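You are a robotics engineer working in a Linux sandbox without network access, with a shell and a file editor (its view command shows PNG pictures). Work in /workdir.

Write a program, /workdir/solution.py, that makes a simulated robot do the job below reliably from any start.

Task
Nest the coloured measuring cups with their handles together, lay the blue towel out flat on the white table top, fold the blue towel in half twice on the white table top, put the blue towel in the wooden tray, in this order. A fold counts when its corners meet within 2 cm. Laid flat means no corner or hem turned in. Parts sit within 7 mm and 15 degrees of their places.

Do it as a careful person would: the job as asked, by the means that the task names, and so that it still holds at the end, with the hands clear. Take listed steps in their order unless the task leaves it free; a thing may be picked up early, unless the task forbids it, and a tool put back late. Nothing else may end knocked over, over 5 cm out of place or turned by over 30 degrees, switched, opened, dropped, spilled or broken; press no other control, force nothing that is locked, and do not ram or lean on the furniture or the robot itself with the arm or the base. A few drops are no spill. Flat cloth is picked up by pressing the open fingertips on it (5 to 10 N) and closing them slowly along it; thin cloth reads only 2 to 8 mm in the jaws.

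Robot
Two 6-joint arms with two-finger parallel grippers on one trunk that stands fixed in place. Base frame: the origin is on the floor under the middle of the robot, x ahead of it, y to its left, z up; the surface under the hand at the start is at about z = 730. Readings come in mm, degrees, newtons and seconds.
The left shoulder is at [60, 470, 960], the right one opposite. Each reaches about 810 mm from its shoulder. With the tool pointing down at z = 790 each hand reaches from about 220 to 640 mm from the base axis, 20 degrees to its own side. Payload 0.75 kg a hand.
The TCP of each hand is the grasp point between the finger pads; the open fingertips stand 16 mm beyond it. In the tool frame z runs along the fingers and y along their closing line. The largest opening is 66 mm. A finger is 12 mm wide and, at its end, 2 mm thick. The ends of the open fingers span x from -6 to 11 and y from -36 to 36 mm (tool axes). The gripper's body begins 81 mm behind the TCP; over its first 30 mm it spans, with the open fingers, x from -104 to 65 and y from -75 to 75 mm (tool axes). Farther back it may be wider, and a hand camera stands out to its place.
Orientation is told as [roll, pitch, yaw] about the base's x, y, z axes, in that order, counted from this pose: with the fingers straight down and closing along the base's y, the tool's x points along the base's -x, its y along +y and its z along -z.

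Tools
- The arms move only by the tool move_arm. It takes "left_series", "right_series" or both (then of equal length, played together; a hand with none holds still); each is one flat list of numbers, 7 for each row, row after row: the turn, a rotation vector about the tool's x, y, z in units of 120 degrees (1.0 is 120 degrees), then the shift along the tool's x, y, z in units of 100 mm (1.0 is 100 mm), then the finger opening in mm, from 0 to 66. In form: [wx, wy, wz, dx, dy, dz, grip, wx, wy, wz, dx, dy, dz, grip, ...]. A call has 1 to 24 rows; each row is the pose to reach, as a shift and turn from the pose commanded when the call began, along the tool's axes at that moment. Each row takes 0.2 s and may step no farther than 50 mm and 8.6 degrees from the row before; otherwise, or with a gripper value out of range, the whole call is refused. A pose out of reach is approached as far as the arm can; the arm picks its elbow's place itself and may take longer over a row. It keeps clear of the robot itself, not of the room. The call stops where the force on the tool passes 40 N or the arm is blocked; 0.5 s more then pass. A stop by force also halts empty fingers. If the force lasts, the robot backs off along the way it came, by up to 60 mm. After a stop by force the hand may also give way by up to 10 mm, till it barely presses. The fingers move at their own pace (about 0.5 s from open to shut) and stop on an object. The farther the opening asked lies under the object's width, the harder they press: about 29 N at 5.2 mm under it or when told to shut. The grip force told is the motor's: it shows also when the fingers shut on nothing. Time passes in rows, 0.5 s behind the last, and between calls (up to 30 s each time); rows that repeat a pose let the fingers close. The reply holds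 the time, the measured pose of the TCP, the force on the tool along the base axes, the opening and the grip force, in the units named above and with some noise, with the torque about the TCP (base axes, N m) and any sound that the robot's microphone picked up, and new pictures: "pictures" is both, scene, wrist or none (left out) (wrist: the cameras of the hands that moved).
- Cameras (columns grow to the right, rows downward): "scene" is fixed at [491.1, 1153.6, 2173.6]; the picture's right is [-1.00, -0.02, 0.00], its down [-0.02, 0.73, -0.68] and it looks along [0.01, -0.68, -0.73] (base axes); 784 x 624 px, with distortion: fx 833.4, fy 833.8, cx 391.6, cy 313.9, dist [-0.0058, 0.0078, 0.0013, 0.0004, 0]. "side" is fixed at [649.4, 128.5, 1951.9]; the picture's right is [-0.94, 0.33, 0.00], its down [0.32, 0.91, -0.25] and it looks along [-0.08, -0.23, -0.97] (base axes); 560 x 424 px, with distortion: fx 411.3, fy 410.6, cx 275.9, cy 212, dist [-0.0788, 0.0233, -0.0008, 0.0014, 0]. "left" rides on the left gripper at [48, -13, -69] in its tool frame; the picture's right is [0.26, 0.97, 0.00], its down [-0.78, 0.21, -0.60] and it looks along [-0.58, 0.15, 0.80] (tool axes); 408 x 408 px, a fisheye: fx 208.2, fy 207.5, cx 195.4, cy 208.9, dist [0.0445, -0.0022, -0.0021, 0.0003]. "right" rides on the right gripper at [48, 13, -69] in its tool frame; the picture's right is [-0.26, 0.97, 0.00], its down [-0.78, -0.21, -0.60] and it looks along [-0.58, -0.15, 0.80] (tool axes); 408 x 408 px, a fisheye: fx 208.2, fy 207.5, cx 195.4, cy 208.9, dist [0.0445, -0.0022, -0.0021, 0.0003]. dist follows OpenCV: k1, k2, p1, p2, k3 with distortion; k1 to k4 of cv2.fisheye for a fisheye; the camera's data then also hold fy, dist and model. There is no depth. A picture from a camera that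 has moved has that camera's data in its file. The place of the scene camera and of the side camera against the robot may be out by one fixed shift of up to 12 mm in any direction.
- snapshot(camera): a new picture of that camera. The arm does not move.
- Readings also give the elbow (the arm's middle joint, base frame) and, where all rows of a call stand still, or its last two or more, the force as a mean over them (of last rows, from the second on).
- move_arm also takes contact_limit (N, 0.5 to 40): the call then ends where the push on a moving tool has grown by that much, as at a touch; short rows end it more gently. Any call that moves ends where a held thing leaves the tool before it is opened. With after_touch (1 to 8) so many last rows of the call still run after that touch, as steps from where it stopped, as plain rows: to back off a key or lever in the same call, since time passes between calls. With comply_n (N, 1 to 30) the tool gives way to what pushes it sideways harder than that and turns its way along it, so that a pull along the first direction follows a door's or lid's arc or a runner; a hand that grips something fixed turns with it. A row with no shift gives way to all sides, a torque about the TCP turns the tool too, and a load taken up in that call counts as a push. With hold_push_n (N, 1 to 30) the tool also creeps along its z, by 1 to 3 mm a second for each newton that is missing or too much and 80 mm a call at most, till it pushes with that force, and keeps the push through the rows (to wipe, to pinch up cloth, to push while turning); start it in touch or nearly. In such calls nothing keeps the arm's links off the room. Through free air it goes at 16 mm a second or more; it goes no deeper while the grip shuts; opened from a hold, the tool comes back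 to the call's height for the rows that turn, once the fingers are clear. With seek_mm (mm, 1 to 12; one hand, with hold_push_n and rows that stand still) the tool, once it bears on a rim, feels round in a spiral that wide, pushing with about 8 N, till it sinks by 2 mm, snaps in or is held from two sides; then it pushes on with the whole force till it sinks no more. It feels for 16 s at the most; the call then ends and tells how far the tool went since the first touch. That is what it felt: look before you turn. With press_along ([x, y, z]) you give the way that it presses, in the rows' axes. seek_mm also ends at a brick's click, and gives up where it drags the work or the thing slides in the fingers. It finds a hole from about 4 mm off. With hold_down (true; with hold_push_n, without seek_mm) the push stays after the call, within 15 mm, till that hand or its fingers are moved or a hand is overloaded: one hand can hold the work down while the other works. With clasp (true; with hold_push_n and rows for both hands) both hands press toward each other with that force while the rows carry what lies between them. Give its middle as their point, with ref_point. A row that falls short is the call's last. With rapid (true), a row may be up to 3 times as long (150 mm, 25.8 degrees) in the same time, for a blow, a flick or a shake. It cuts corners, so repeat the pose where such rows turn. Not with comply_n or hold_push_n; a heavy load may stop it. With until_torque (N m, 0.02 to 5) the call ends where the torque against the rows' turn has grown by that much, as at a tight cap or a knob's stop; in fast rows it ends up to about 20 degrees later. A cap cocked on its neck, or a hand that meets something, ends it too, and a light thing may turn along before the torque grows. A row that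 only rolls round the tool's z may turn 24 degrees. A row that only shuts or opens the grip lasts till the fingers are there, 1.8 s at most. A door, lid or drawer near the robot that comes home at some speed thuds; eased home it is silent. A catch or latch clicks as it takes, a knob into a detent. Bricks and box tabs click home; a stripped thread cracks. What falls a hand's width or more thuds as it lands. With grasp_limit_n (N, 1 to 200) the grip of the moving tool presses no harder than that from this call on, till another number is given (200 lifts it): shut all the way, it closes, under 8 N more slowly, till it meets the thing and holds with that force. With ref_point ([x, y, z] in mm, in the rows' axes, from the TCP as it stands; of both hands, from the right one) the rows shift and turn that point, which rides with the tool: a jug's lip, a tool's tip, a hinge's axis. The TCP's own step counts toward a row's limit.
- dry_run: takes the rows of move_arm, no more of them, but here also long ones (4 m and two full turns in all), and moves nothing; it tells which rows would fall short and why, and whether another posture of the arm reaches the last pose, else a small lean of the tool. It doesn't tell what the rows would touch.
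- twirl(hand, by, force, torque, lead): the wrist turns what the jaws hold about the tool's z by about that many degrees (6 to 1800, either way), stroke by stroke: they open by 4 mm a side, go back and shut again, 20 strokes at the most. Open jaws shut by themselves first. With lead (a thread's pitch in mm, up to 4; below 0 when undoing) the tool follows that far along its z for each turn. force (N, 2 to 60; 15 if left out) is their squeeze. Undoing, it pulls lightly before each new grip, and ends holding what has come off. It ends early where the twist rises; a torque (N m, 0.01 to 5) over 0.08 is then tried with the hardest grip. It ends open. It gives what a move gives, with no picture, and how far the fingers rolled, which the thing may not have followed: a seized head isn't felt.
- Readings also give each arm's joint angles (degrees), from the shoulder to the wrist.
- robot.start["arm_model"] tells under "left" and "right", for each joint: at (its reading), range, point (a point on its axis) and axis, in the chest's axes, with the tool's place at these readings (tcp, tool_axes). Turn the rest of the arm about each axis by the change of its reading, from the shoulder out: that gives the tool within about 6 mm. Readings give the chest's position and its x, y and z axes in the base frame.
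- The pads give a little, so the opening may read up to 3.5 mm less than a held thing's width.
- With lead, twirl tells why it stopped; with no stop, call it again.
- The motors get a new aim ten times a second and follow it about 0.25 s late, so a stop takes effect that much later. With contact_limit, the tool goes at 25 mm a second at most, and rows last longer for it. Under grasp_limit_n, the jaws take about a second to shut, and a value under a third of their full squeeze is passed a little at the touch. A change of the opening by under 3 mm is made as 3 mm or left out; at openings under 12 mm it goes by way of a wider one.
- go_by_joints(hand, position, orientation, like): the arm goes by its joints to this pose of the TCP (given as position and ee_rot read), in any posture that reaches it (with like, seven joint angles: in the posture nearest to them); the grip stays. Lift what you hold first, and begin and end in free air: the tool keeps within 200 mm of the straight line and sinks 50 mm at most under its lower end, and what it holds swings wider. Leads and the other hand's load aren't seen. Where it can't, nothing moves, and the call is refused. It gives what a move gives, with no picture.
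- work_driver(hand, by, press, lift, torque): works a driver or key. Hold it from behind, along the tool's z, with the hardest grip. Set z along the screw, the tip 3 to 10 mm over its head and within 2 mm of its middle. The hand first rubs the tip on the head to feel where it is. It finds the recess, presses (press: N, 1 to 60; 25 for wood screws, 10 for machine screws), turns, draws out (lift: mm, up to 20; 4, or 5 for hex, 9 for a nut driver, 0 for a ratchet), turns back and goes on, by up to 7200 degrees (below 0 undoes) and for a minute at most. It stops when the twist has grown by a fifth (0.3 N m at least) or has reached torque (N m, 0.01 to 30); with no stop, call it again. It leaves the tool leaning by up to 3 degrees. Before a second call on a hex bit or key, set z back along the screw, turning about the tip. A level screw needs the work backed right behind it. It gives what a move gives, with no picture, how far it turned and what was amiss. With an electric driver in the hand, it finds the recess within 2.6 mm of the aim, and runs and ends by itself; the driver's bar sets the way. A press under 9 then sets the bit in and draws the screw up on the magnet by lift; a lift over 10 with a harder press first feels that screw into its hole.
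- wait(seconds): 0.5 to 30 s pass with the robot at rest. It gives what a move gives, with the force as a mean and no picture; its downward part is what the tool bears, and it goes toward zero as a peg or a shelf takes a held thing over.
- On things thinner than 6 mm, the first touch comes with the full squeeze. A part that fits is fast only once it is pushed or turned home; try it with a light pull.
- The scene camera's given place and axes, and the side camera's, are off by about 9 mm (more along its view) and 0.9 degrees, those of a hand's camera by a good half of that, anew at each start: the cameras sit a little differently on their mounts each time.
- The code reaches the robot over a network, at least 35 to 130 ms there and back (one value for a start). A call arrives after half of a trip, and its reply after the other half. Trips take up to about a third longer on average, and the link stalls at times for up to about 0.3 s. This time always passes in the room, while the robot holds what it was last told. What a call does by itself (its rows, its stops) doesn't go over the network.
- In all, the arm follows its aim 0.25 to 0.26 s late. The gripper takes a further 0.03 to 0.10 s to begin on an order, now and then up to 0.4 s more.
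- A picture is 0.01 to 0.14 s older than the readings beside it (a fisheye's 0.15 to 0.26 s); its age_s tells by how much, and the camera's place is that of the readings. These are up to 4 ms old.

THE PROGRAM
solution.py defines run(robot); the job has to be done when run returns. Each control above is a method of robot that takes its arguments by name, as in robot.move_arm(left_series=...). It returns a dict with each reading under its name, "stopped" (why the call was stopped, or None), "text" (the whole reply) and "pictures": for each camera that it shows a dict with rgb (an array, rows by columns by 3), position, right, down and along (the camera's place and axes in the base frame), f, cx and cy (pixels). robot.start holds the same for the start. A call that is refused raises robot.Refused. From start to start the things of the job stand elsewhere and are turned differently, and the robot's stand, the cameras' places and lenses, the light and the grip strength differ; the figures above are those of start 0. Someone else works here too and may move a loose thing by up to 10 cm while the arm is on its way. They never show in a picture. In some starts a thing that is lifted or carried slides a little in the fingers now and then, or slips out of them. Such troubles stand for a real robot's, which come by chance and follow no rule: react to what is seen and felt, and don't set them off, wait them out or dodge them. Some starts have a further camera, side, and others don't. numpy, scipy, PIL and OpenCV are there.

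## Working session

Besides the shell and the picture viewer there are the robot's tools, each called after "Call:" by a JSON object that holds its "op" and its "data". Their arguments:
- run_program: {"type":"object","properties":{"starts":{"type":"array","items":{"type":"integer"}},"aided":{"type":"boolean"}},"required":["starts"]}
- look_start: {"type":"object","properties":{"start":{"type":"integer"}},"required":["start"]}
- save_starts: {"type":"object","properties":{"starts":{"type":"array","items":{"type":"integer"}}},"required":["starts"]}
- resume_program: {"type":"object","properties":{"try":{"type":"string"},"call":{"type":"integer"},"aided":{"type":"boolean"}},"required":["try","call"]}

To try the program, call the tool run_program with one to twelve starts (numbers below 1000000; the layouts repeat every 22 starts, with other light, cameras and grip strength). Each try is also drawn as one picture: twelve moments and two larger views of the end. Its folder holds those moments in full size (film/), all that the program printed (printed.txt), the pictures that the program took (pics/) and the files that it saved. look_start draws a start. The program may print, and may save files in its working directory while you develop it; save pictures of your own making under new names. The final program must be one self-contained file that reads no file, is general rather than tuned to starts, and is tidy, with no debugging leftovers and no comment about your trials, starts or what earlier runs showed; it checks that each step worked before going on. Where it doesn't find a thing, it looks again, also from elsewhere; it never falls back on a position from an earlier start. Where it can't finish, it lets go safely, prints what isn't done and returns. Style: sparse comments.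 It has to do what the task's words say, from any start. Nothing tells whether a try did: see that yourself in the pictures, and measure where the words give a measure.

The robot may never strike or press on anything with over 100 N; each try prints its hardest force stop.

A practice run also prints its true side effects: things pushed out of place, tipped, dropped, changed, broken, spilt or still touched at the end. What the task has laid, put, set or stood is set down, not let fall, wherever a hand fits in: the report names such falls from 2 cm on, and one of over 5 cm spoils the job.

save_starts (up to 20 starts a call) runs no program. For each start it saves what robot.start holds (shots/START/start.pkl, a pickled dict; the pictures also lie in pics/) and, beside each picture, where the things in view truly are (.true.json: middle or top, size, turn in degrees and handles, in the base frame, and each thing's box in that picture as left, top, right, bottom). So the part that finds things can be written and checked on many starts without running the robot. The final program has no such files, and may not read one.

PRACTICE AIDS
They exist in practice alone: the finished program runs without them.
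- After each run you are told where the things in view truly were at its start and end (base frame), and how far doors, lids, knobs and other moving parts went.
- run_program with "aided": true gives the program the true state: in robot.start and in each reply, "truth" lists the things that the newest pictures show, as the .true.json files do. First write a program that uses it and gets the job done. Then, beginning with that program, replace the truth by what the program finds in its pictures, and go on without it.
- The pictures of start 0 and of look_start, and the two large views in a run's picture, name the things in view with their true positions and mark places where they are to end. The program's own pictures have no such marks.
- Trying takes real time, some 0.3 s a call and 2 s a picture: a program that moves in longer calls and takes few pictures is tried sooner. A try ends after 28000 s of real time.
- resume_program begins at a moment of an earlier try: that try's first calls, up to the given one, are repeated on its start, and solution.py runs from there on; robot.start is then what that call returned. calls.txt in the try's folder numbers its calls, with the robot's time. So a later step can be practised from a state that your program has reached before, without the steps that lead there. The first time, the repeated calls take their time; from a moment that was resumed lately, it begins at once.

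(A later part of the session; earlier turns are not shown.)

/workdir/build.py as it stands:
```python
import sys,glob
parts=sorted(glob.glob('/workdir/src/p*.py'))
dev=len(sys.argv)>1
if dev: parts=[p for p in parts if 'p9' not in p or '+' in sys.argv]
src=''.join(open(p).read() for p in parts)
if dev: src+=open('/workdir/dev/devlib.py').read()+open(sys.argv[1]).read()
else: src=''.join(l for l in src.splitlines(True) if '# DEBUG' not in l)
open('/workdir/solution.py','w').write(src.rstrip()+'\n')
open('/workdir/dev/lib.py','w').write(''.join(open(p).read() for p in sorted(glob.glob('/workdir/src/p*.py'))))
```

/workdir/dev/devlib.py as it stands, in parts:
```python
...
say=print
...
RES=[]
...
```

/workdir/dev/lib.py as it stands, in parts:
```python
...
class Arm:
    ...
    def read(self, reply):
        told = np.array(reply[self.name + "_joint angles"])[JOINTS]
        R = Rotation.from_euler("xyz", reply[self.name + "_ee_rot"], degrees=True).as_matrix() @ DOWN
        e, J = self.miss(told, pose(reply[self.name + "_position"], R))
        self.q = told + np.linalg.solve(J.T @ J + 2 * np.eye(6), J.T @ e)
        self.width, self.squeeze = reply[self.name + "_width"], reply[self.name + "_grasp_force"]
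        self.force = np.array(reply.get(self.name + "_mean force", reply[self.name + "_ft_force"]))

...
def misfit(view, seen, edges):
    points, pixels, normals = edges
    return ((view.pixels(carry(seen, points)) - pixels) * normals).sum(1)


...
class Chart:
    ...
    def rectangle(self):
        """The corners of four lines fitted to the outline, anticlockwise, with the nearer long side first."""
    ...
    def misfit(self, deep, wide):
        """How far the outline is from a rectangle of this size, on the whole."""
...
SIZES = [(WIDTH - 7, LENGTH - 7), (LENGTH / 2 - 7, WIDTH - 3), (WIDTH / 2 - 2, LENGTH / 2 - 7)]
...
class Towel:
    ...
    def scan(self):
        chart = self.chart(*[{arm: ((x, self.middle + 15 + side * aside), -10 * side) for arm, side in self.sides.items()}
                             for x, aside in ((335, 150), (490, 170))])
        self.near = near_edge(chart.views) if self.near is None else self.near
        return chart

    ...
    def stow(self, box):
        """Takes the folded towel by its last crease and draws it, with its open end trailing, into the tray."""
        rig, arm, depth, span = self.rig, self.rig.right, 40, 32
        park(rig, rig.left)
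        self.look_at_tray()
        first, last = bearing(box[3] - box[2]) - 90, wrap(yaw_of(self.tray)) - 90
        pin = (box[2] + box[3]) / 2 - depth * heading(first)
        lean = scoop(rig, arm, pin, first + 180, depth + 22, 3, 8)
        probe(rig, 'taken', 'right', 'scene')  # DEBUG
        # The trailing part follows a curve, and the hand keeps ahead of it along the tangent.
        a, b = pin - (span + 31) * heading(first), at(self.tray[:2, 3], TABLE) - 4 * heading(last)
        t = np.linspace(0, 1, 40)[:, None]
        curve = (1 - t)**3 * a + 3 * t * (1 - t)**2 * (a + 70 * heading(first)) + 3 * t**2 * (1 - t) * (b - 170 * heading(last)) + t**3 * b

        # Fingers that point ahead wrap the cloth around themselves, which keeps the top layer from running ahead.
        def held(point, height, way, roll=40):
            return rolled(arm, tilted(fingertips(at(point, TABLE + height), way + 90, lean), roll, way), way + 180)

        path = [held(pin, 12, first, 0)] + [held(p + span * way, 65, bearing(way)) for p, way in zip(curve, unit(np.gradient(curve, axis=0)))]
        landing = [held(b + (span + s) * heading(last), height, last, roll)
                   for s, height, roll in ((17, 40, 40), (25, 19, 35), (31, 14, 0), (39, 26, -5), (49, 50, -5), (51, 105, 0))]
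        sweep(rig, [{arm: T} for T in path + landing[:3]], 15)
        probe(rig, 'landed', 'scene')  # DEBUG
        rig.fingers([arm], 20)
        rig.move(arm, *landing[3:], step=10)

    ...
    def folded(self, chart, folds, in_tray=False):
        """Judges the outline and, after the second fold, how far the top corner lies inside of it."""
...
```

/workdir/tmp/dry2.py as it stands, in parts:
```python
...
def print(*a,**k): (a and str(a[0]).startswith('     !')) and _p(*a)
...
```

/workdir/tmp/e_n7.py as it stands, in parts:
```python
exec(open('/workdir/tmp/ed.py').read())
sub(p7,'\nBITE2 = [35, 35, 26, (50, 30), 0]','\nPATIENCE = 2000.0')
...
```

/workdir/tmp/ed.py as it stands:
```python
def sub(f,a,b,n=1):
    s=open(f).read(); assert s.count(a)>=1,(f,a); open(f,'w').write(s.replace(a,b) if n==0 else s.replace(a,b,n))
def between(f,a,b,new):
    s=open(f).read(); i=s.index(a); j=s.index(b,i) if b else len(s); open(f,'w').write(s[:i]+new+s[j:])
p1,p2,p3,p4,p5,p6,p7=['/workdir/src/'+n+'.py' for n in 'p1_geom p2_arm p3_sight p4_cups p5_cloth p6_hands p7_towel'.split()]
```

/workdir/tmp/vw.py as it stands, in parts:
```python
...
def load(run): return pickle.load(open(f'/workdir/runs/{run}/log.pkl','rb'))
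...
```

View /workdir/tmp/m.png

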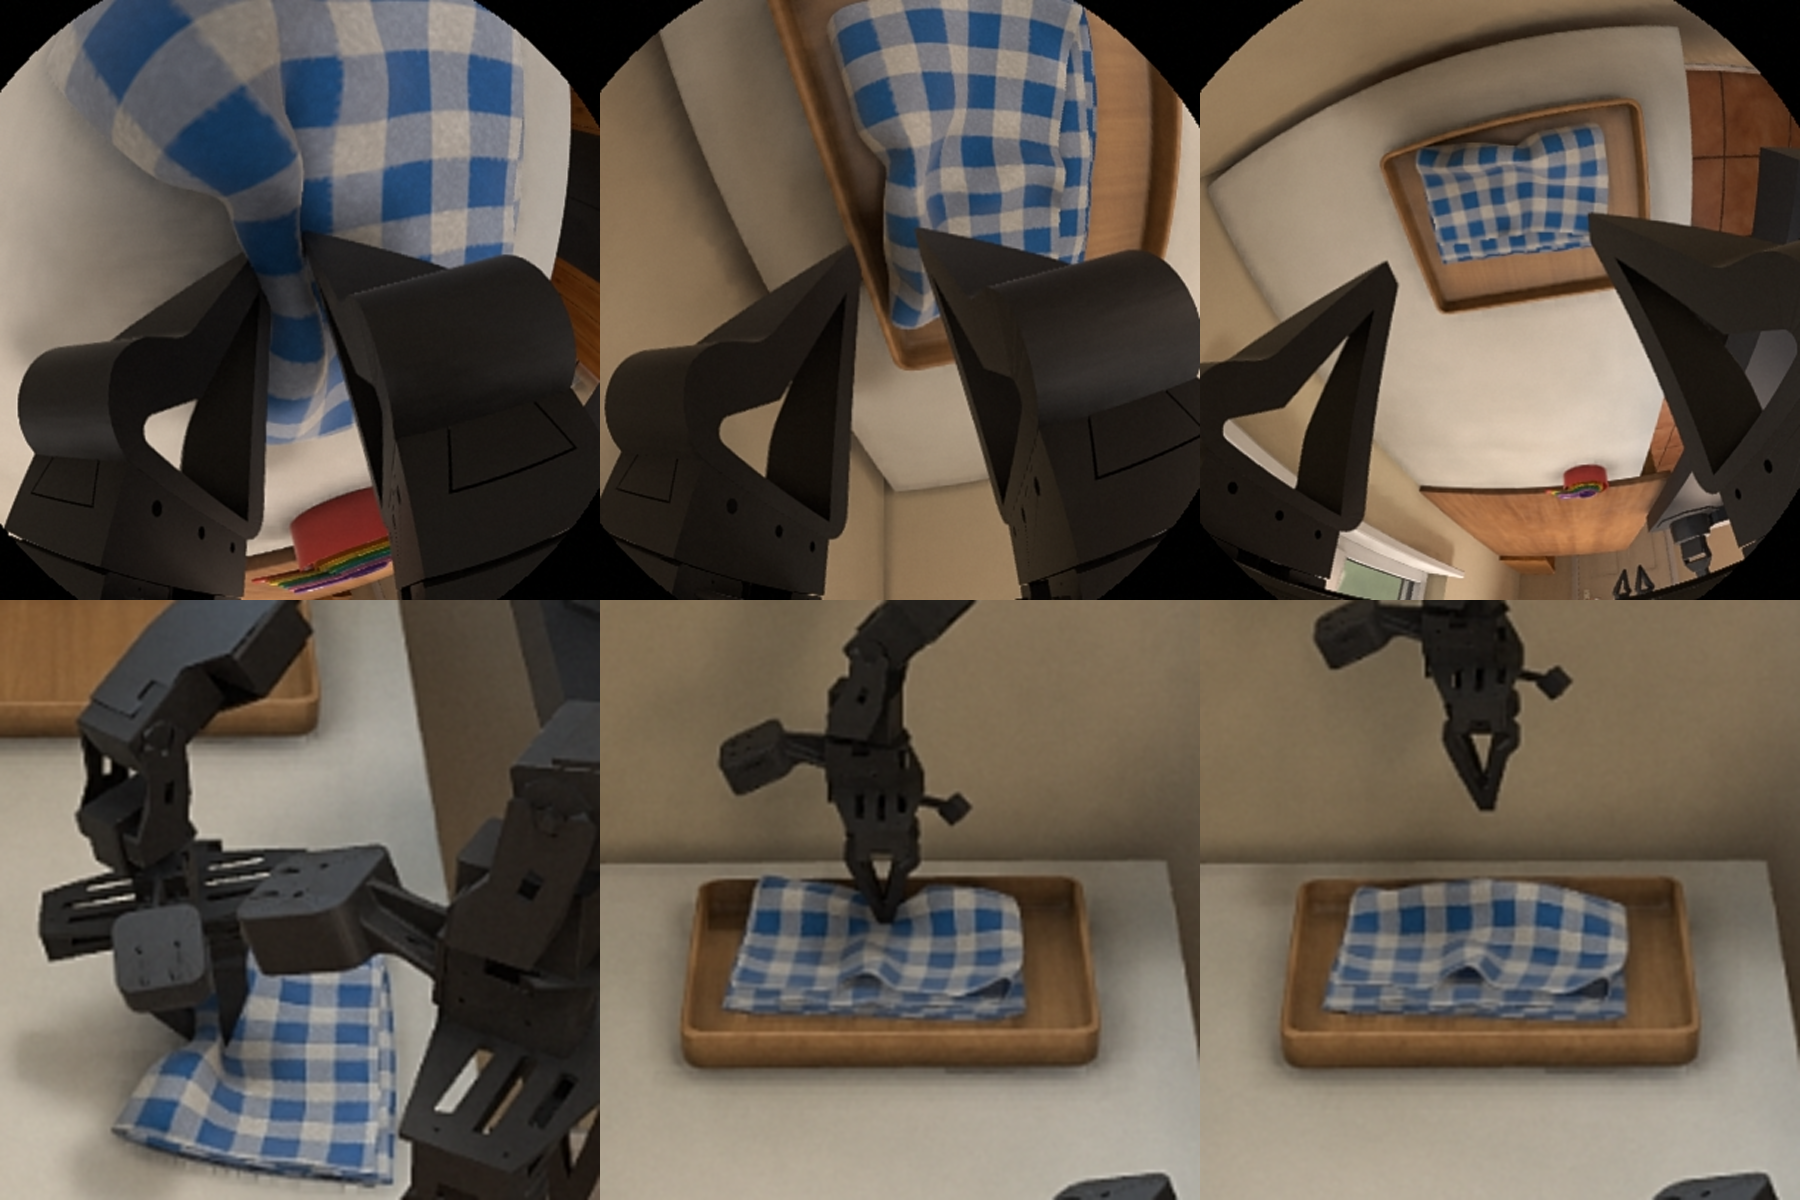

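```bash
cd /workdir; python3 - <<'E'
import cv2,numpy as np,glob,pickle,sys
P='runs/086_start79/pics/'
a=[cv2.resize(cv2.imread(P+n),(600,600),interpolation=cv2.INTER_CUBIC) for n in ('681_left.png','682_right.png')]
a.append(cv2.resize(cv2.imread(P+'678_scene.png')[y:y+200,x:x+200],(600,600),interpolation=cv2.INTER_CUBIC) if not (y:=0) and not (x:=0) and 0 else cv2.resize(cv2.imread(P+'678_scene.png')[260:460,400:600],(600,600),interpolation=cv2.INTER_CUBIC))
b=[]
for r in ('082','083','085'):
    f=sorted(glob.glob(f'runs/{r}_*/pics/*scene.png'))[-1]; b.append(cv2.resize(cv2.imread(f)[100:300,320:520],(600,600),interpolation=cv2.INTER_CUBIC))
cv2.imwrite('tmp/m.png',np.vstack([np.hstack(a),np.hstack(b)]))
for r in ('083','086'):
  for e in pickle.load(open(glob.glob(f'runs/{r}_*/res.pkl')[0],'rb')):
    print(r,e['label'],np.round(e.get('tips',[0])[-1]),e.get('w'),{k:v for k,v in (e['o'] or {}).items() if k in('middle','size','top_z')})
E
cat runs/086_start79/dbg.txt | tail -20; cat tmp/q/2[6-9].done tmp/q/30.done | grep -v '^#'
```

```text
083 taken [ 406. -107.  734.] [65.9, 4.8] {'top_z': 768.0}
083 drag1 [ 364. -102.  794.] [65.9, 3.3] {'top_z': 811.0}
083 drag30 [ 448. -434.  793.] [65.9, 3.3] {'top_z': 809.0}
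083 drag41 [ 455. -579.  796.] [65.9, 3.3] {'top_z': 811.0}
083 landed [ 461. -614.  752.] [65.9, 3.3] {'top_z': 766.0}
083 free [ 454. -633.  836.] [65.9, 20.4] {'top_z': 761.0}
086 start [ 490. -286.  963.] [65.9, 65.9] {'top_z': 744.0}
086 taken [ 392. -110.  734.] [65.9, 11.8] {'top_z': 762.0}
086 landed [ 457. -616.  751.] [65.9, 4.1] {'top_z': 772.0}
086 free [ 456. -634.  836.] [65.9, 20.0] {'top_z': 780.0}
   tray 0.77 (array([ 454., -554.]), 0)
   tray 0.62 (array([ 454., -554.]), 0)
   tray 0.63 (array([ 454., -554.]), 0)
   tray 0.63 (array([ 454., -554.]), 0)
wall 108 pics 10 sim 59
box=np.array([[297,9,730],[280,-206,730],[417,-218,730],[452,-2,730.]]); T.take(box,30,52); T.drag(marks=(1,30,41))
box=np.array([[297,9,730],[280,-206,730],[417,-218,730],[452,-2,730.]]); T.take(box,38,60); T.drag(roll=5,marks=(1,30,41))
box=np.array([[297,9,730],[280,-206,730],[417,-218,730],[452,-2,730.]]); T.take(box,38,60);  T.drag(span=34,roll=-32,marks=(1,30,41))
box=np.array([[297,9,730],[280,-206,730],[417,-218,730],[452,-2,730.]]); T.take(box,22,42);  T.drag(span=44,roll=-20,marks=(1,30,41))
box=np.array([[297,9,730],[280,-206,730],[417,-218,730],[452,-2,730.]]); T.take(box,55,66); T.squeeze(200); T.drag(span=24,roll=-20,marks=(1,30,41))
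```

View /workdir/tmp/m.png

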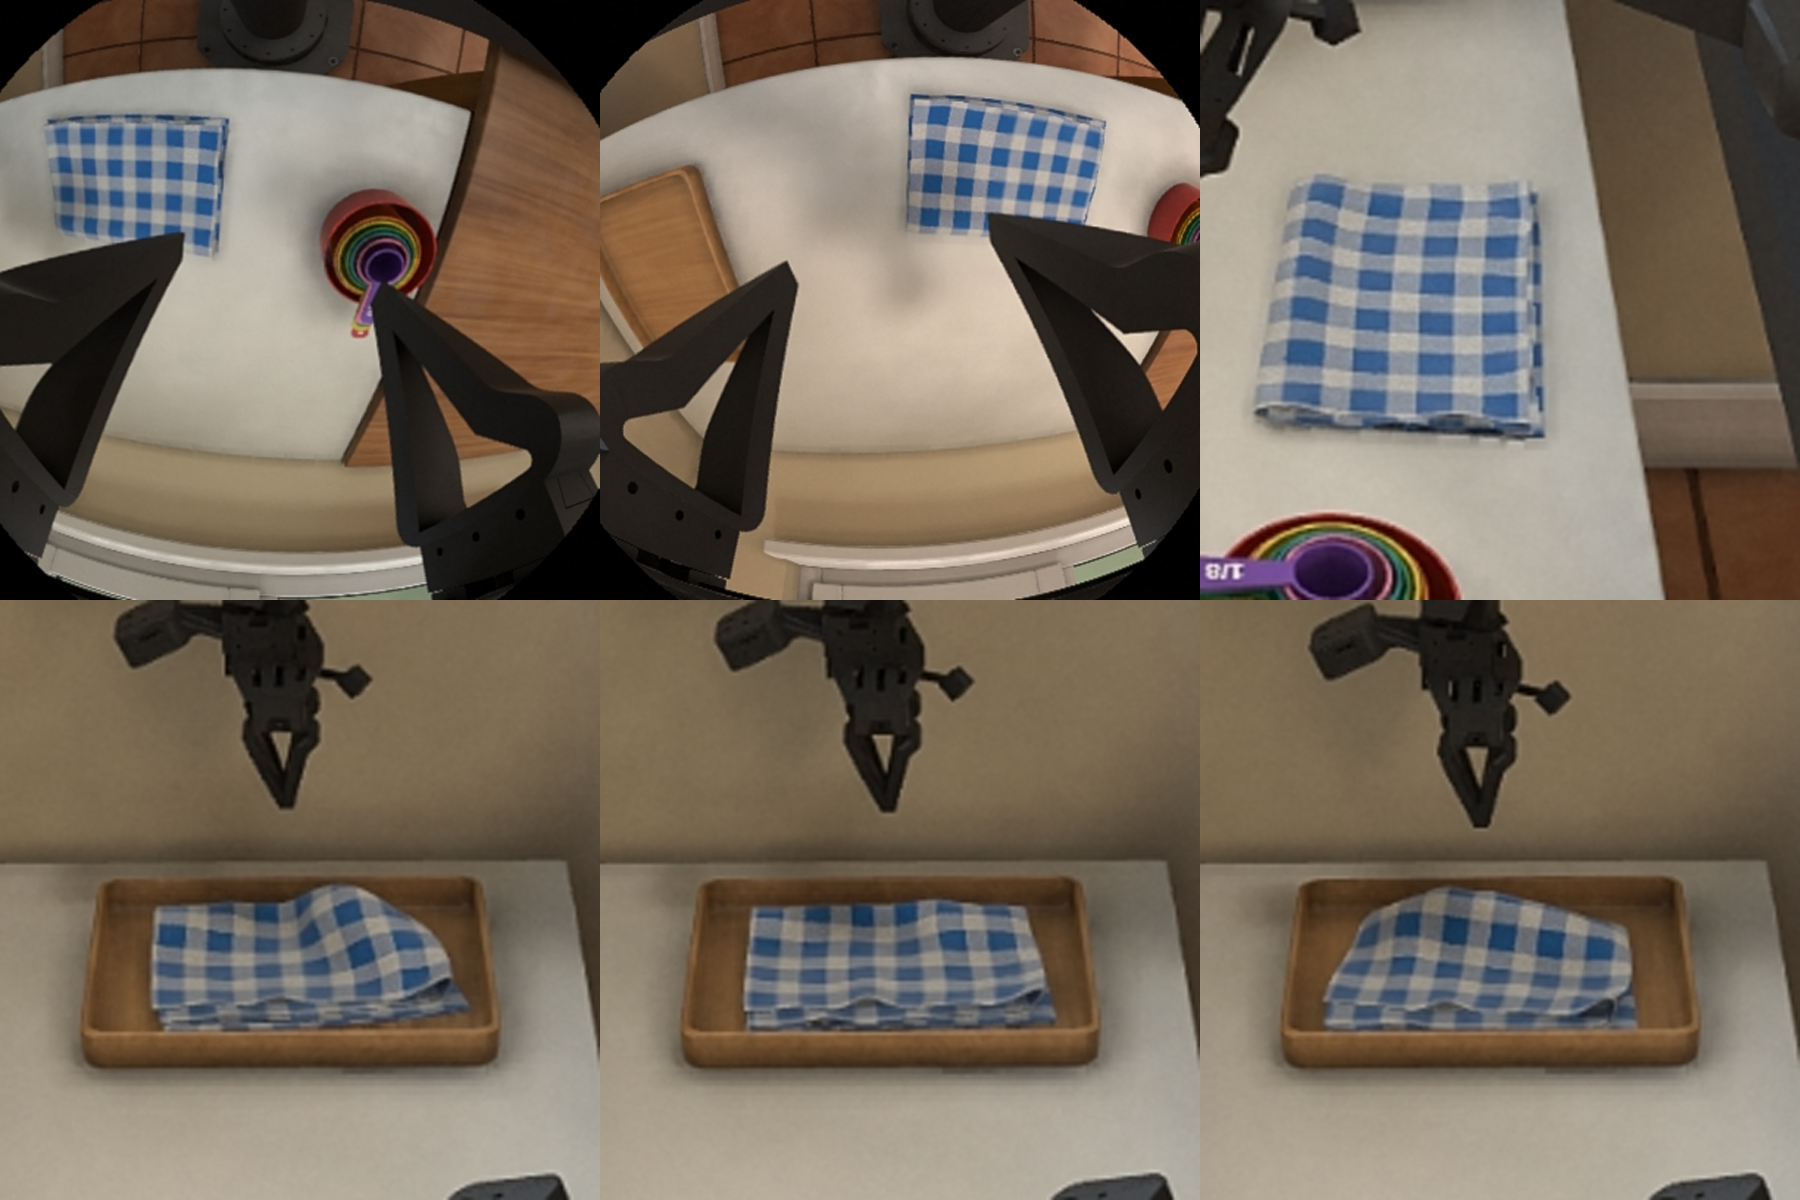

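```bash
cd /workdir; python3 - <<'E'
exec(open('/workdir/tmp/ed.py').read())
sub(p7,"self.rig, self.rig.right, 40, 32","self.rig, self.rig.right, 38, 32")
E
cat > tmp/q/32.todo <<'E'
# 080_start79 618
T.pattern=np.zeros(2)
chart=T.scan(); say('rect',chart.whole,chart.rectangle()[:,:2].round().tolist(),chart.misfit(*SIZES[2])); say('folded',T.folded(chart,2),RES[-1].get('shift'),RES[-2].get('corner'),RES[-2].get('way'))
E
python3 build.py dev/ybase.py
```

```text
(no output)
```

Call:
{"op": "resume_program", "data": {"try": "080_start79", "call": 618, "aided": true}}

```text
start 79: the program ran to its end; ended at 903 s after 11 calls; force stops 0; side effects: none; picture: runs/087_start79/film.png
truly, at the start (base frame, mm): plastic measure middle [592.0, 70.0, 753.0], turned -2.0 degrees; plastic measure middle [699.0, -116.0, 753.0], turned 9.0 degrees; plastic measure middle [354.0, 179.0, 753.0], turned 149.0 degrees; plastic measure middle [392.0, -23.0, 752.0], turned 179.0 degrees; plastic measure middle [676.0, 208.0, 752.0], turned -34.0 degrees; plastic measure middle [356.0, -131.0, 752.0], turned -90.0 degrees; plastic measure middle [278.0, 30.0, 751.0], turned -97.0 degrees; blue towel middle [505.0, -273.0, 758.0], its own corners [[544.0, -275.0, 731.0], [477.0, -399.0, 731.0], [553.0, -315.0, 731.0], [487.0, -143.0, 731.0]], 18% lying open; white table top top [595.0, -240.0, 730.0], turned 90.0 degrees; wooden tray top [458.0, -545.0, 736.0], turned -89.0 degrees; wooden tray middle [458.0, -545.0, 745.0], turned -89.0 degrees
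truly, at the end (base frame, mm): plastic measure middle [436.0, 179.0, 753.0], turned 1.0 degrees; plastic measure middle [437.0, 176.0, 757.0], turned 2.0 degrees; plastic measure middle [436.0, 174.0, 761.0], turned 1.0 degrees; plastic measure middle [435.0, 176.0, 764.0], turned 2.0 degrees; plastic measure middle [434.0, 175.0, 768.0], turned 1.0 degrees; plastic measure middle [435.0, 176.0, 771.0], turned -2.0 degrees; plastic measure middle [437.0, 178.0, 775.0], turned 1.0 degrees; blue towel middle [362.0, -95.0, 733.0], its own corners [[304.0, 9.0, 737.0], [297.0, 11.0, 734.0], [296.0, 14.0, 732.0], [306.0, 15.0, 731.0]], 27% lying open; white table top top [595.0, -240.0, 730.0], turned 90.0 degrees; wooden tray top [458.0, -545.0, 736.0], turned -89.0 degrees; wooden tray middle [458.0, -545.0, 745.0], turned -89.0 degrees
rect True [[297.0, 9.0], [281.0, -205.0], [418.0, -218.0], [453.0, -2.0]] 12.42073178495744
folded True [ 7.  -0.2] [297.3   9.  730. ] -4.388427489699225
clock 7978 7986
```

```bash
cd /workdir; python3 - <<'E'
import cv2,numpy as np,glob
f=sorted(glob.glob('runs/087_*/pics/*left.png'))[-1]; cv2.imwrite('tmp/m.png',cv2.resize(cv2.imread(f),(816,816),interpolation=cv2.INTER_CUBIC))
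E
python3 build.py dev/e3.py +
```

```text
(no output)
```

View /workdir/tmp/m.png

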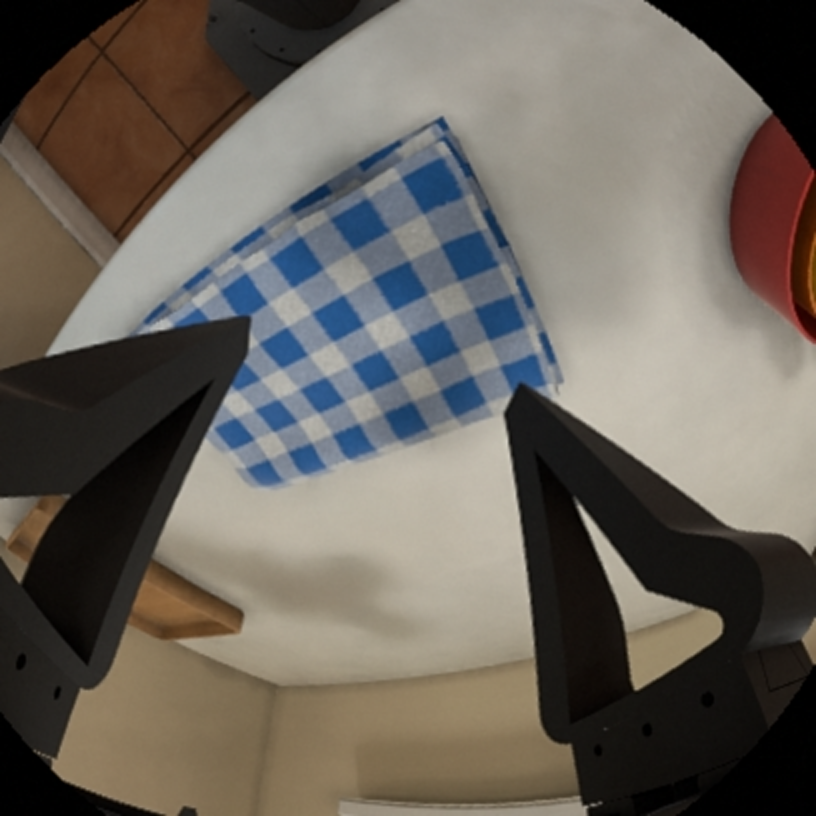

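Call:
{"op": "run_program", "data": {"starts": [89,90,91,92,93,94,95,96,97,98,99,100], "aided": true}}

```text
start 89: the program ran to its end; ended at 1450 s after 968 calls; force stops 2, the hardest at 40 N; side effects: none; picture: runs/088_start89/film.png
truly, at the start (base frame, mm): plastic measure middle [562.0, 172.0, 753.0], turned 1.0 degrees; plastic measure middle [588.0, -56.0, 753.0], turned -36.0 degrees; plastic measure middle [315.0, 281.0, 753.0], turned -166.0 degrees; plastic measure middle [297.0, 159.0, 752.0], turned -167.0 degrees; plastic measure middle [556.0, 286.0, 752.0], turned 0.0 degrees; plastic measure middle [425.0, 26.0, 752.0], turned -162.0 degrees; plastic measure middle [309.0, -50.0, 751.0], turned -97.0 degrees; blue towel middle [446.0, -221.0, 761.0], its own corners [[499.0, -212.0, 731.0], [408.0, -329.0, 731.0], [486.0, -277.0, 738.0], [429.0, -83.0, 731.0]], 19% lying open; white table top top [545.0, -140.0, 730.0], turned 90.0 degrees; wooden tray top [493.0, -441.0, 736.0], turned -82.0 degrees
truly, at the end (base frame, mm): plastic measure middle [432.0, 302.0, 753.0], turned 34.0 degrees; plastic measure middle [435.0, 299.0, 757.0], turned 36.0 degrees; plastic measure middle [435.0, 299.0, 761.0], turned 38.0 degrees; plastic measure middle [432.0, 299.0, 764.0], turned 35.0 degrees; plastic measure middle [432.0, 301.0, 768.0], turned 34.0 degrees; plastic measure middle [432.0, 302.0, 771.0], turned 34.0 degrees; plastic measure middle [434.0, 302.0, 775.0], turned 33.0 degrees; blue towel middle [422.0, -65.0, 731.0], its own corners [[278.0, 157.0, 734.0], [270.0, -280.0, 739.0], [565.0, -285.0, 734.0], [575.0, 149.0, 731.0]], 100% lying open; white table top top [545.0, -140.0, 730.0],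 turned 90.0 degrees; wooden tray top [493.0, -441.0, 736.0], turned -82.0 degrees; wooden tray middle [493.0, -441.0, 745.0], turned -82.0 degrees
N411/0 t t t t r F6 P5+ !_stopped:_st [142-] P5- F5 P4- r F5 P4- r F4 P4- r F6 P5- r F7 P5+ !_stopped:_st [144-] TIMEOUT

start 90: the program ran to its end; ended at 1452 s after 942 calls; force stops 0; side effects: checked towel is still touched; picture: runs/088_start90/film.png
truly, at the start (base frame, mm): plastic measure middle [507.0, 167.0, 753.0], turned -7.0 degrees; plastic measure middle [549.0, -22.0, 753.0], turned 13.0 degrees; plastic measure middle [387.0, 332.0, 753.0], turned 59.0 degrees; plastic measure middle [316.0, 174.0, 752.0], turned 150.0 degrees; plastic measure middle [666.0, 244.0, 752.0], turned 97.0 degrees; plastic measure middle [394.0, 38.0, 752.0], turned -157.0 degrees; plastic measure middle [284.0, 15.0, 751.0], turned -67.0 degrees; blue towel middle [430.0, -224.0, 759.0], its own corners [[491.0, -216.0, 733.0], [394.0, -338.0, 731.0], [468.0, -304.0, 767.0], [406.0, -92.0, 731.0]], 19% lying open; white table top top [545.0, -140.0, 730.0], turned 90.0 degrees; wooden tray top [526.0, -454.0, 736.0], turned -91.0 degrees
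truly, at the end (base frame, mm): plastic measure middle [436.0, 281.0, 753.0], turned 0.0 degrees; plastic measure middle [436.0, 280.0, 757.0], turned -4.0 degrees; plastic measure middle [436.0, 283.0, 761.0], turned 1.0 degrees; plastic measure middle [436.0, 281.0, 764.0], turned 1.0 degrees; plastic measure middle [437.0, 281.0, 768.0], turned 1.0 degrees; plastic measure middle [437.0, 281.0, 771.0], turned 0.0 degrees; plastic measure middle [437.0, 281.0, 775.0], turned 1.0 degrees; blue towel middle [422.0, -102.0, 872.0], its own corners [[504.0, -20.0, 731.0], [362.0, -95.0, 833.0], [357.0, -116.0, 1007.0], [398.0, -94.0, 741.0]], 11% lying open; white table top top [545.0, -140.0, 730.0], turned 90.0 degrees; wooden tray top [526.0, -454.0, 736.0], turned -91.0 degrees
truly, parts that move: second window handle turns from 0 (shut) to 90 (open) degrees: 0 at the start, 0 to 0 on the way, 0 at the end
N378/0 t r F5 P6+ h7 [7+] q9 [10/12+] [26-] s11- t t t t t t r t t t TIMEOUT

start 91: the program ran to its end; ended at 1369 s after 864 calls; force stops 0; side effects: none; picture: runs/088_start91/film.png
truly, at the start (base frame, mm): plastic measure middle [592.0, 129.0, 753.0], turned 1.0 degrees; plastic measure middle [626.0, -2.0, 753.0], turned 3.0 degrees; plastic measure middle [421.0, 209.0, 753.0], turned -175.0 degrees; plastic measure middle [406.0, 93.0, 752.0], turned -167.0 degrees; plastic measure middle [699.0, 264.0, 752.0], turned 150.0 degrees; plastic measure middle [444.0, -9.0, 752.0], turned 8.0 degrees; plastic measure middle [330.0, -128.0, 751.0], turned -80.0 degrees; blue towel middle [453.0, -268.0, 761.0], its own corners [[500.0, -259.0, 731.0], [438.0, -385.0, 731.0], [483.0, -346.0, 794.0], [438.0, -138.0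, 731.0]], 18% lying open; white table top top [595.0, -190.0, 730.0], turned 90.0 degrees; wooden tray top [548.0, -504.0, 736.0], turned -93.0 degrees
truly, at the end (base frame, mm): plastic measure middle [430.0, 232.0, 753.0], turned 0.0 degrees; plastic measure middle [430.0, 232.0, 757.0], turned 0.0 degrees; plastic measure middle [431.0, 231.0, 761.0], turned 1.0 degrees; plastic measure middle [430.0, 229.0, 764.0], turned 1.0 degrees; plastic measure middle [429.0, 228.0, 768.0], turned 4.0 degrees; plastic measure middle [429.0, 224.0, 771.0], turned -1.0 degrees; plastic measure middle [432.0, 228.0, 775.0], turned 2.0 degrees; blue towel middle [550.0, -506.0, 741.0], its own corners [[654.0, -435.0, 747.0], [650.0, -455.0, 741.0], [650.0, -433.0, 737.0], [653.0, -438.0, 737.0]], 26% lying open; white table top top [595.0, -190.0, 730.0], turned 90.0 degrees; wooden tray top [548.0, -504.0, 736.0], turned -93.0 degrees; wooden tray middle [548.0, -504.0, 745.0], turned -93.0 degrees
N490/0 t r t t t t t r r F8 P10+ h16 [6+] q15 [11/16+] [17/24+] s22+ END1368

start 92: the program ran to its end; ended at 1089 s after 684 calls; force stops 0; side effects: none; picture: runs/088_start92/film.png
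truly, at the start (base frame, mm): plastic measure middle [598.0, 161.0, 753.0], turned -5.0 degrees; plastic measure middle [572.0, 6.0, 753.0], turned -18.0 degrees; plastic measure middle [305.0, 289.0, 753.0], turned 177.0 degrees; plastic measure middle [362.0, 178.0, 752.0], turned -13.0 degrees; plastic measure middle [495.0, 359.0, 752.0], turned 95.0 degrees; plastic measure middle [406.0, 36.0, 752.0], turned -167.0 degrees; plastic measure middle [260.0, -41.0, 751.0], turned -55.0 degrees; blue towel middle [419.0, -230.0, 761.0], its own corners [[473.0, -227.0, 731.0], [380.0, -337.0, 731.0], [473.0, -279.0, 796.0], [415.0, -78.0, 731.0]], 19% lying open; white table top top [545.0, -140.0, 730.0], turned 90.0 degrees; wooden tray top [455.0, -455.0, 736.0], turned -79.0 degrees; wooden tray middle [455.0, -455.0, 745.0], turned -79.0 degrees
truly, at the end (base frame, mm): plastic measure middle [473.0, 290.0, 753.0], turned 11.0 degrees; plastic measure middle [475.0, 289.0, 757.0], turned 11.0 degrees; plastic measure middle [476.0, 288.0, 761.0], turned 11.0 degrees; plastic measure middle [475.0, 287.0, 764.0], turned 10.0 degrees; plastic measure middle [475.0, 289.0, 768.0], turned 12.0 degrees; plastic measure middle [473.0, 293.0, 771.0], turned 18.0 degrees; plastic measure middle [473.0, 288.0, 775.0], turned 12.0 degrees; blue towel middle [460.0, -480.0, 742.0], its own corners [[550.0, -389.0, 742.0], [548.0, -404.0, 745.0], [545.0, -392.0, 737.0], [544.0, -391.0, 740.0]], 25% lying open; white table top top [545.0, -140.0, 730.0], turned 90.0 degrees; wooden tray top [455.0, -456.0, 736.0], turned -79.0 degrees; wooden tray middle [455.0, -456.0, 745.0], turned -79.0 degrees
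N432/2 t t r r r r F29 P13+ h27 [6+] q20 [9/16+] [20/16+] s15+ END1089

start 93: the program ran to its end; ended at 1451 s after 976 calls; force stops 0; side effects: checked towel is still touched; picture: runs/088_start93/film.png
truly, at the start (base frame, mm): plastic measure middle [610.0, 126.0, 753.0], turned 4.0 degrees; plastic measure middle [652.0, -69.0, 753.0], turned -3.0 degrees; plastic measure middle [338.0, 254.0, 753.0], turned 88.0 degrees; plastic measure middle [422.0, 116.0, 752.0], turned -165.0 degrees; plastic measure middle [633.0, 275.0, 752.0], turned 94.0 degrees; plastic measure middle [442.0, -35.0, 752.0], turned -165.0 degrees; plastic measure middle [338.0, -59.0, 751.0], turned -91.0 degrees; blue towel middle [496.0, -261.0, 759.0], its own corners [[540.0, -259.0, 731.0], [469.0, -384.0, 731.0], [550.0, -328.0, 741.0], [471.0, -129.0, 731.0]], 18% lying open; white table top top [595.0, -190.0, 730.0], turned 90.0 degrees; wooden tray top [451.0, -533.0, 736.0], turned -91.0 degrees
truly, at the end (base frame, mm): plastic measure middle [483.0, 233.0, 753.0], turned -1.0 degrees; plastic measure middle [483.0, 230.0, 757.0], turned -2.0 degrees; plastic measure middle [484.0, 231.0, 761.0], turned -2.0 degrees; plastic measure middle [485.0, 230.0, 764.0], turned -10.0 degrees; plastic measure middle [486.0, 231.0, 768.0], turned -12.0 degrees; plastic measure middle [487.0, 234.0, 771.0], turned -10.0 degrees; plastic measure middle [485.0, 235.0, 775.0], turned -2.0 degrees; blue towel middle [376.0, -176.0, 732.0], its own corners [[293.0, -337.0, 731.0], [287.0, -331.0, 731.0], [257.0, -35.0, 732.0], [262.0, -41.0, 731.0]], 51% lying open; white table top top [595.0, -190.0, 730.0], turned 90.0 degrees; wooden tray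 top [451.0, -533.0, 736.0], turned -91.0 degrees
N383/2 t t t t t r r r r r r r r F38 P37- t r F7 P5+ h9 [13+] TIMEOUT

start 94: the program ran to its end; ended at 1450 s after 922 calls; force stops 0; side effects: checked towel is still touched; picture: runs/088_start94/film.png
truly, at the start (base frame, mm): plastic measure middle [520.0, 187.0, 753.0], turned 2.0 degrees; plastic measure middle [644.0, -54.0, 753.0], turned -12.0 degrees; plastic measure middle [290.0, 296.0, 753.0], turned 106.0 degrees; plastic measure middle [330.0, 135.0, 752.0], turned -177.0 degrees; plastic measure middle [539.0, 321.0, 752.0], turned -12.0 degrees; plastic measure middle [375.0, 22.0, 752.0], turned -179.0 degrees; plastic measure middle [256.0, -59.0, 751.0], turned -8.0 degrees; blue towel middle [467.0, -225.0, 763.0], its own corners [[522.0, -235.0, 731.0], [405.0, -333.0, 731.0], [485.0, -299.0, 757.0], [450.0, -86.0, 731.0]], 19% lying open; white table top top [545.0, -140.0, 730.0], turned 90.0 degrees; wooden tray top [414.0, -475.0, 736.0], turned -94.0 degrees; wooden tray middle [414.0, -475.0, 745.0], turned -94.0 degrees
truly, at the end (base frame, mm): plastic measure middle [424.0, 309.0, 753.0], turned 53.0 degrees; plastic measure middle [426.0, 308.0, 757.0], turned 52.0 degrees; plastic measure middle [425.0, 308.0, 761.0], turned 53.0 degrees; plastic measure middle [425.0, 310.0, 764.0], turned 57.0 degrees; plastic measure middle [427.0, 309.0, 768.0], turned 53.0 degrees; plastic measure middle [427.0, 311.0, 771.0], turned 53.0 degrees; plastic measure middle [426.0, 312.0, 775.0], turned 51.0 degrees; blue towel middle [388.0, -98.0, 839.0], its own corners [[463.0, 101.0, 731.0], [403.0, -318.0, 734.0], [369.0, -262.0, 909.0], [365.0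, 118.0, 910.0]], 34% lying open; white table top top [545.0, -140.0, 730.0], turned 90.0 degrees; wooden tray top [414.0, -475.0, 736.0], turned -94.0 degrees; wooden tray middle [414.0, -475.0, 745.0], turned -94.0 degrees
N334/1 t t t t t r F7 r F7 P5- r F5 P5- r F3 P5- r t t r r TIMEOUT

start 95: the program ran to its end; ended at 1187 s after 726 calls; force stops 0; side effects: none; picture: runs/088_start95/film.png
truly, at the start (base frame, mm): plastic measure middle [573.0, 156.0, 753.0], turned 4.0 degrees; plastic measure middle [605.0, -103.0, 753.0], turned 71.0 degrees; plastic measure middle [325.0, 277.0, 753.0], turned -171.0 degrees; plastic measure middle [347.0, 168.0, 752.0], turned -177.0 degrees; plastic measure middle [720.0, 292.0, 752.0], turned -2.0 degrees; plastic measure middle [364.0, -17.0, 752.0], turned -92.0 degrees; plastic measure middle [276.0, 47.0, 751.0], turned -48.0 degrees; blue towel middle [396.0, -190.0, 765.0], its own corners [[444.0, -178.0, 731.0], [382.0, -300.0, 731.0], [457.0, -229.0, 794.0], [344.0, -58.0, 741.0]], 19% lying open; white table top top [545.0, -140.0, 730.0], turned 90.0 degrees; wooden tray top [398.0, -456.0, 736.0], turned -89.0 degrees; wooden tray middle [398.0, -456.0, 745.0], turned -89.0 degrees
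truly, at the end (base frame, mm): plastic measure middle [433.0, 281.0, 753.0], turned 0.0 degrees; plastic measure middle [434.0, 279.0, 757.0], turned 0.0 degrees; plastic measure middle [435.0, 281.0, 761.0], turned 0.0 degrees; plastic measure middle [433.0, 276.0, 764.0], turned -5.0 degrees; plastic measure middle [431.0, 276.0, 768.0], turned -1.0 degrees; plastic measure middle [432.0, 278.0, 771.0], turned 2.0 degrees; plastic measure middle [434.0, 281.0, 775.0], turned 0.0 degrees; blue towel middle [398.0, -473.0, 743.0], its own corners [[508.0, -407.0, 742.0], [501.0, -433.0, 741.0], [489.0, -386.0, 737.0], [504.0, -406.0, 741.0]], 26% lying open; white table top top [545.0, -140.0, 730.0], turned 90.0 degrees; wooden tray top [398.0, -456.0, 736.0], turned -89.0 degrees; wooden tray middle [398.0, -456.0, 745.0], turned -89.0 degrees
truly, parts that move: second window handle turns from 0 (shut) to 90 (open) degrees: 0 at the start, 0 to 0 on the way, 0 at the end
N393/0 t !nch_missed_t t t t t !nch_missed_t r F15 P11+ h21 [10+] q30 [10/26+] [22/18+] s49+ END1186

start 96: the program ran to its end; ended at 1456 s after 941 calls; force stops 0; side effects: checked towel is still touched; picture: runs/088_start96/film.png
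truly, at the start (base frame, mm): plastic measure middle [525.0, 133.0, 753.0], turned -11.0 degrees; plastic measure middle [614.0, -82.0, 753.0], turned 7.0 degrees; plastic measure middle [321.0, 305.0, 753.0], turned 76.0 degrees; plastic measure middle [305.0, 159.0, 752.0], turned 2.0 degrees; plastic measure middle [494.0, 283.0, 752.0], turned -23.0 degrees; plastic measure middle [341.0, -52.0, 752.0], turned -90.0 degrees; plastic measure middle [248.0, 18.0, 751.0], turned -79.0 degrees; blue towel middle [455.0, -173.0, 758.0], its own corners [[494.0, -175.0, 731.0], [427.0, -299.0, 731.0], [503.0, -215.0, 731.0], [437.0, -43.0, 731.0]], 18% lying open; white table top top [545.0, -140.0, 730.0], turned 90.0 degrees; wooden tray top [395.0, -451.0, 736.0], turned -78.0 degrees; wooden tray middle [395.0, -451.0, 745.0], turned -78.0 degrees
truly, at the end (base frame, mm): plastic measure middle [460.0, 280.0, 753.0], turned 0.0 degrees; plastic measure middle [462.0, 278.0, 757.0], turned 0.0 degrees; plastic measure middle [463.0, 279.0, 761.0], turned 0.0 degrees; plastic measure middle [463.0, 281.0, 764.0], turned 0.0 degrees; plastic measure middle [464.0, 280.0, 768.0], turned -2.0 degrees; plastic measure middle [463.0, 282.0, 771.0], turned -1.0 degrees; plastic measure middle [461.0, 281.0, 775.0], turned 0.0 degrees; blue towel middle [421.0, -69.0, 732.0], its own corners [[558.0, -273.0, 733.0], [572.0, 115.0, 750.0], [280.0, 135.0, 734.0], [264.0, -257.0, 731.0]], 92% lying open; white table top top [545.0, -140.0, 730.0], turned 90.0 degrees; wooden tray top [395.0, -451.0, 736.0], turned -78.0 degrees; wooden tray middle [395.0, -451.0, 745.0], turned -78.0 degrees
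truly, parts that move: second window handle turns from 0 (shut) to 90 (open) degrees: 0 at the start, 0 to 0 on the way, 0 at the end
N345/0 t r r r F24 P25- r F5 P9+ h6 [9+] q9 [11/11+] [12/5+] s39+ END973 t t t r r r r F20 P5+ TIMEOUT

start 97: the program ran to its end; ended at 1450 s after 941 calls; force stops 0; side effects: checked towel is still touched; picture: runs/088_start97/film.png
truly, at the start (base frame, mm): plastic measure middle [522.0, 187.0, 753.0], turned 88.0 degrees; plastic measure middle [574.0, 14.0, 753.0], turned -18.0 degrees; plastic measure middle [301.0, 265.0, 753.0], turned -4.0 degrees; plastic measure middle [364.0, 151.0, 752.0], turned -178.0 degrees; plastic measure middle [545.0, 336.0, 752.0], turned 12.0 degrees; plastic measure middle [415.0, 36.0, 752.0], turned -151.0 degrees; plastic measure middle [245.0, 1.0, 751.0], turned -93.0 degrees; blue towel middle [494.0, -216.0, 764.0], its own corners [[537.0, -209.0, 731.0], [470.0, -337.0, 731.0], [537.0, -307.0, 781.0], [473.0, -82.0, 731.0]], 18% lying open; white table top top [545.0, -140.0, 730.0], turned 90.0 degrees; wooden tray top [371.0, -488.0, 736.0], turned -98.0 degrees
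truly, at the end (base frame, mm): plastic measure middle [433.0, 282.0, 753.0], turned 0.0 degrees; plastic measure middle [434.0, 282.0, 757.0], turned 0.0 degrees; plastic measure middle [435.0, 282.0, 761.0], turned 1.0 degrees; plastic measure middle [434.0, 280.0, 764.0], turned 0.0 degrees; plastic measure middle [434.0, 282.0, 768.0], turned 0.0 degrees; plastic measure middle [432.0, 282.0, 771.0], turned 0.0 degrees; plastic measure middle [431.0, 281.0, 775.0], turned 2.0 degrees; blue towel middle [377.0, -92.0, 830.0], its own corners [[402.0, -308.0, 731.0], [388.0, 105.0, 759.0], [359.0, 114.0, 912.0], [335.0, -263.0, 891.0]], 23% lying open; white table top top [545.0, -140.0, 730.0], turned 90.0 degrees; wooden tray top [371.0, -488.0, 736.0], turned -98.0 degrees; wooden tray middle [371.0, -488.0, 745.0], turned -98.0 degrees
N420/3 t t t t t t r t r t r r !_stopped:_st t t t r TIMEOUT

start 98: the program ran to its end; ended at 1179 s after 755 calls; force stops 0; side effects: none; picture: runs/088_start98/film.png
truly, at the start (base frame, mm): plastic measure middle [520.0, 108.0, 753.0], turned -5.0 degrees; plastic measure middle [600.0, -63.0, 753.0], turned -29.0 degrees; plastic measure middle [303.0, 257.0, 753.0], turned 147.0 degrees; plastic measure middle [307.0, 101.0, 752.0], turned -156.0 degrees; plastic measure middle [599.0, 237.0, 752.0], turned 14.0 degrees; plastic measure middle [367.0, -31.0, 752.0], turned 150.0 degrees; plastic measure middle [246.0, 1.0, 751.0], turned 13.0 degrees; blue towel middle [433.0, -270.0, 759.0], its own corners [[482.0, -263.0, 731.0], [426.0, -396.0, 731.0], [498.0, -327.0, 743.0], [401.0, -126.0, 731.0]], 19% lying open; white table top top [545.0, -190.0, 730.0], turned 90.0 degrees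; wooden tray top [468.0, -540.0, 736.0], turned -96.0 degrees; wooden tray middle [468.0, -540.0, 745.0], turned -96.0 degrees
truly, at the end (base frame, mm): plastic measure middle [467.0, 245.0, 753.0], turned 30.0 degrees; plastic measure middle [468.0, 245.0, 757.0], turned 30.0 degrees; plastic measure middle [470.0, 244.0, 761.0], turned 30.0 degrees; plastic measure middle [469.0, 244.0, 764.0], turned 29.0 degrees; plastic measure middle [469.0, 245.0, 768.0], turned 31.0 degrees; plastic measure middle [468.0, 246.0, 771.0], turned 31.0 degrees; plastic measure middle [466.0, 245.0, 775.0], turned 31.0 degrees; blue towel middle [467.0, -547.0, 741.0], its own corners [[576.0, -478.0, 745.0], [563.0, -496.0, 746.0], [573.0, -485.0, 737.0], [575.0, -483.0, 738.0]], 26% lying open; white table top top [545.0, -190.0, 730.0], turned 90.0 degrees; wooden tray top [468.0, -540.0, 736.0], turned -96.0 degrees; wooden tray middle [468.0, -540.0, 745.0], turned -96.0 degrees
truly, parts that move: second window handle turns from 0 (shut) to 90 (open) degrees: 0 at the start, 0 to 0 on the way, 0 at the end
N385/3 t t !_stopped:_st t r !nch_missed_t r F23 P25- r F11 P6+ h19 [6+] q15 [9/11+] [18/17+] s22+ END1178

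start 99: the program ran to its end; ended at 1450 s after 947 calls; force stops 0; side effects: checked towel is still touched; picture: runs/088_start99/film.png
truly, at the start (base frame, mm): plastic measure middle [604.0, 163.0, 753.0], turned 0.0 degrees; plastic measure middle [630.0, -53.0, 753.0], turned -78.0 degrees; plastic measure middle [416.0, 268.0, 753.0], turned -164.0 degrees; plastic measure middle [358.0, 118.0, 752.0], turned 159.0 degrees; plastic measure middle [722.0, 301.0, 752.0], turned -76.0 degrees; plastic measure middle [280.0, 284.0, 752.0], turned 97.0 degrees; plastic measure middle [315.0, -25.0, 751.0], turned -42.0 degrees; blue towel middle [455.0, -173.0, 758.0], its own corners [[494.0, -175.0, 731.0], [427.0, -299.0, 731.0], [503.0, -215.0, 731.0], [437.0, -43.0, 731.0]], 18% lying open; white table top top [545.0, -140.0, 730.0], turned 90.0 degrees; wooden tray top [431.0, -449.0, 736.0], turned -79.0 degrees; wooden tray middle [431.0, -449.0, 745.0], turned -79.0 degrees
truly, at the end (base frame, mm): plastic measure middle [436.0, 289.0, 753.0], turned -1.0 degrees; plastic measure middle [437.0, 289.0, 757.0], turned 0.0 degrees; plastic measure middle [438.0, 289.0, 761.0], turned 1.0 degrees; plastic measure middle [437.0, 289.0, 764.0], turned 0.0 degrees; plastic measure middle [436.0, 289.0, 768.0], turned 2.0 degrees; plastic measure middle [438.0, 287.0, 771.0], turned 0.0 degrees; plastic measure middle [439.0, 287.0, 775.0], turned 0.0 degrees; blue towel middle [497.0, -83.0, 734.0], its own corners [[479.0, -275.0, 731.0], [484.0, 117.0, 731.0], [420.0, 133.0, 734.0], [406.0, -297.0, 733.0]], 55% lying open; white table top top [545.0, -140.0, 730.0], turned 90.0 degrees; wooden tray top [431.0, -448.0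, 736.0], turned -79.0 degrees; wooden tray middle [431.0, -448.0, 745.0], turned -79.0 degrees
truly, parts that move: second window handle turns from 0 (shut) to 90 (open) degrees: 0 at the start, 0 to 0 on the way, 0 at the end
N405/3 t r F18 P7+ h7 [8+] !crease_did_n [82-] [7+] !crease_did_n [82-] [7+] q21 [12/17+] [26-] s24- t !nch_missed_t !nch_missed_t !nch_missed_t t t t t t !nch_missed_t !nch_missed_t !nch_missed_t TIMEOUT

start 100: the program ran to its end; ended at 1377 s after 878 calls; force stops 0; side effects: none; picture: runs/088_start100/film.png
truly, at the start (base frame, mm): plastic measure middle [595.0, 148.0, 753.0], turned -8.0 degrees; plastic measure middle [603.0, -143.0, 753.0], turned -50.0 degrees; plastic measure middle [294.0, 304.0, 753.0], turned -131.0 degrees; plastic measure middle [416.0, 136.0, 752.0], turned -146.0 degrees; plastic measure middle [642.0, 278.0, 752.0], turned -169.0 degrees; plastic measure middle [348.0, -21.0, 752.0], turned 82.0 degrees; plastic measure middle [260.0, 117.0, 751.0], turned -102.0 degrees; blue towel middle [455.0, -173.0, 758.0], its own corners [[494.0, -175.0, 731.0], [427.0, -299.0, 731.0], [503.0, -215.0, 731.0], [437.0, -43.0, 731.0]], 18% lying open; white table top top [545.0, -140.0, 730.0], turned 90.0 degrees; wooden tray top [384.0, -441.0, 736.0], turned -86.0 degrees; wooden tray middle [384.0, -441.0, 745.0], turned -86.0 degrees
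truly, at the end (base frame, mm): plastic measure middle [451.0, 288.0, 753.0], turned 0.0 degrees; plastic measure middle [452.0, 288.0, 757.0], turned 0.0 degrees; plastic measure middle [451.0, 288.0, 761.0], turned 1.0 degrees; plastic measure middle [451.0, 280.0, 764.0], turned -15.0 degrees; plastic measure middle [451.0, 285.0, 768.0], turned -7.0 degrees; plastic measure middle [450.0, 286.0, 771.0], turned -5.0 degrees; plastic measure middle [449.0, 287.0, 775.0], turned -8.0 degrees; blue towel middle [386.0, -443.0, 742.0], its own corners [[471.0, -345.0, 737.0], [470.0, -362.0, 756.0], [474.0, -368.0, 742.0], [475.0, -394.0, 753.0]], 27% lying open; white table top top [545.0, -140.0, 730.0], turned 90.0 degrees; wooden tray top [384.0, -441.0, 736.0], turned -86.0 degrees; wooden tray middle [384.0, -441.0, 745.0], turned -86.0 degrees
truly, parts that move: second window handle turns from 0 (shut) to 90 (open) degrees: 0 at the start, 0 to 0 on the way, 0 at the end
N459/2 t t t t t t t r F42 r F15 P10+ h24 [9+] q33 [12/31+] [10/18+] s52+ END1377
```

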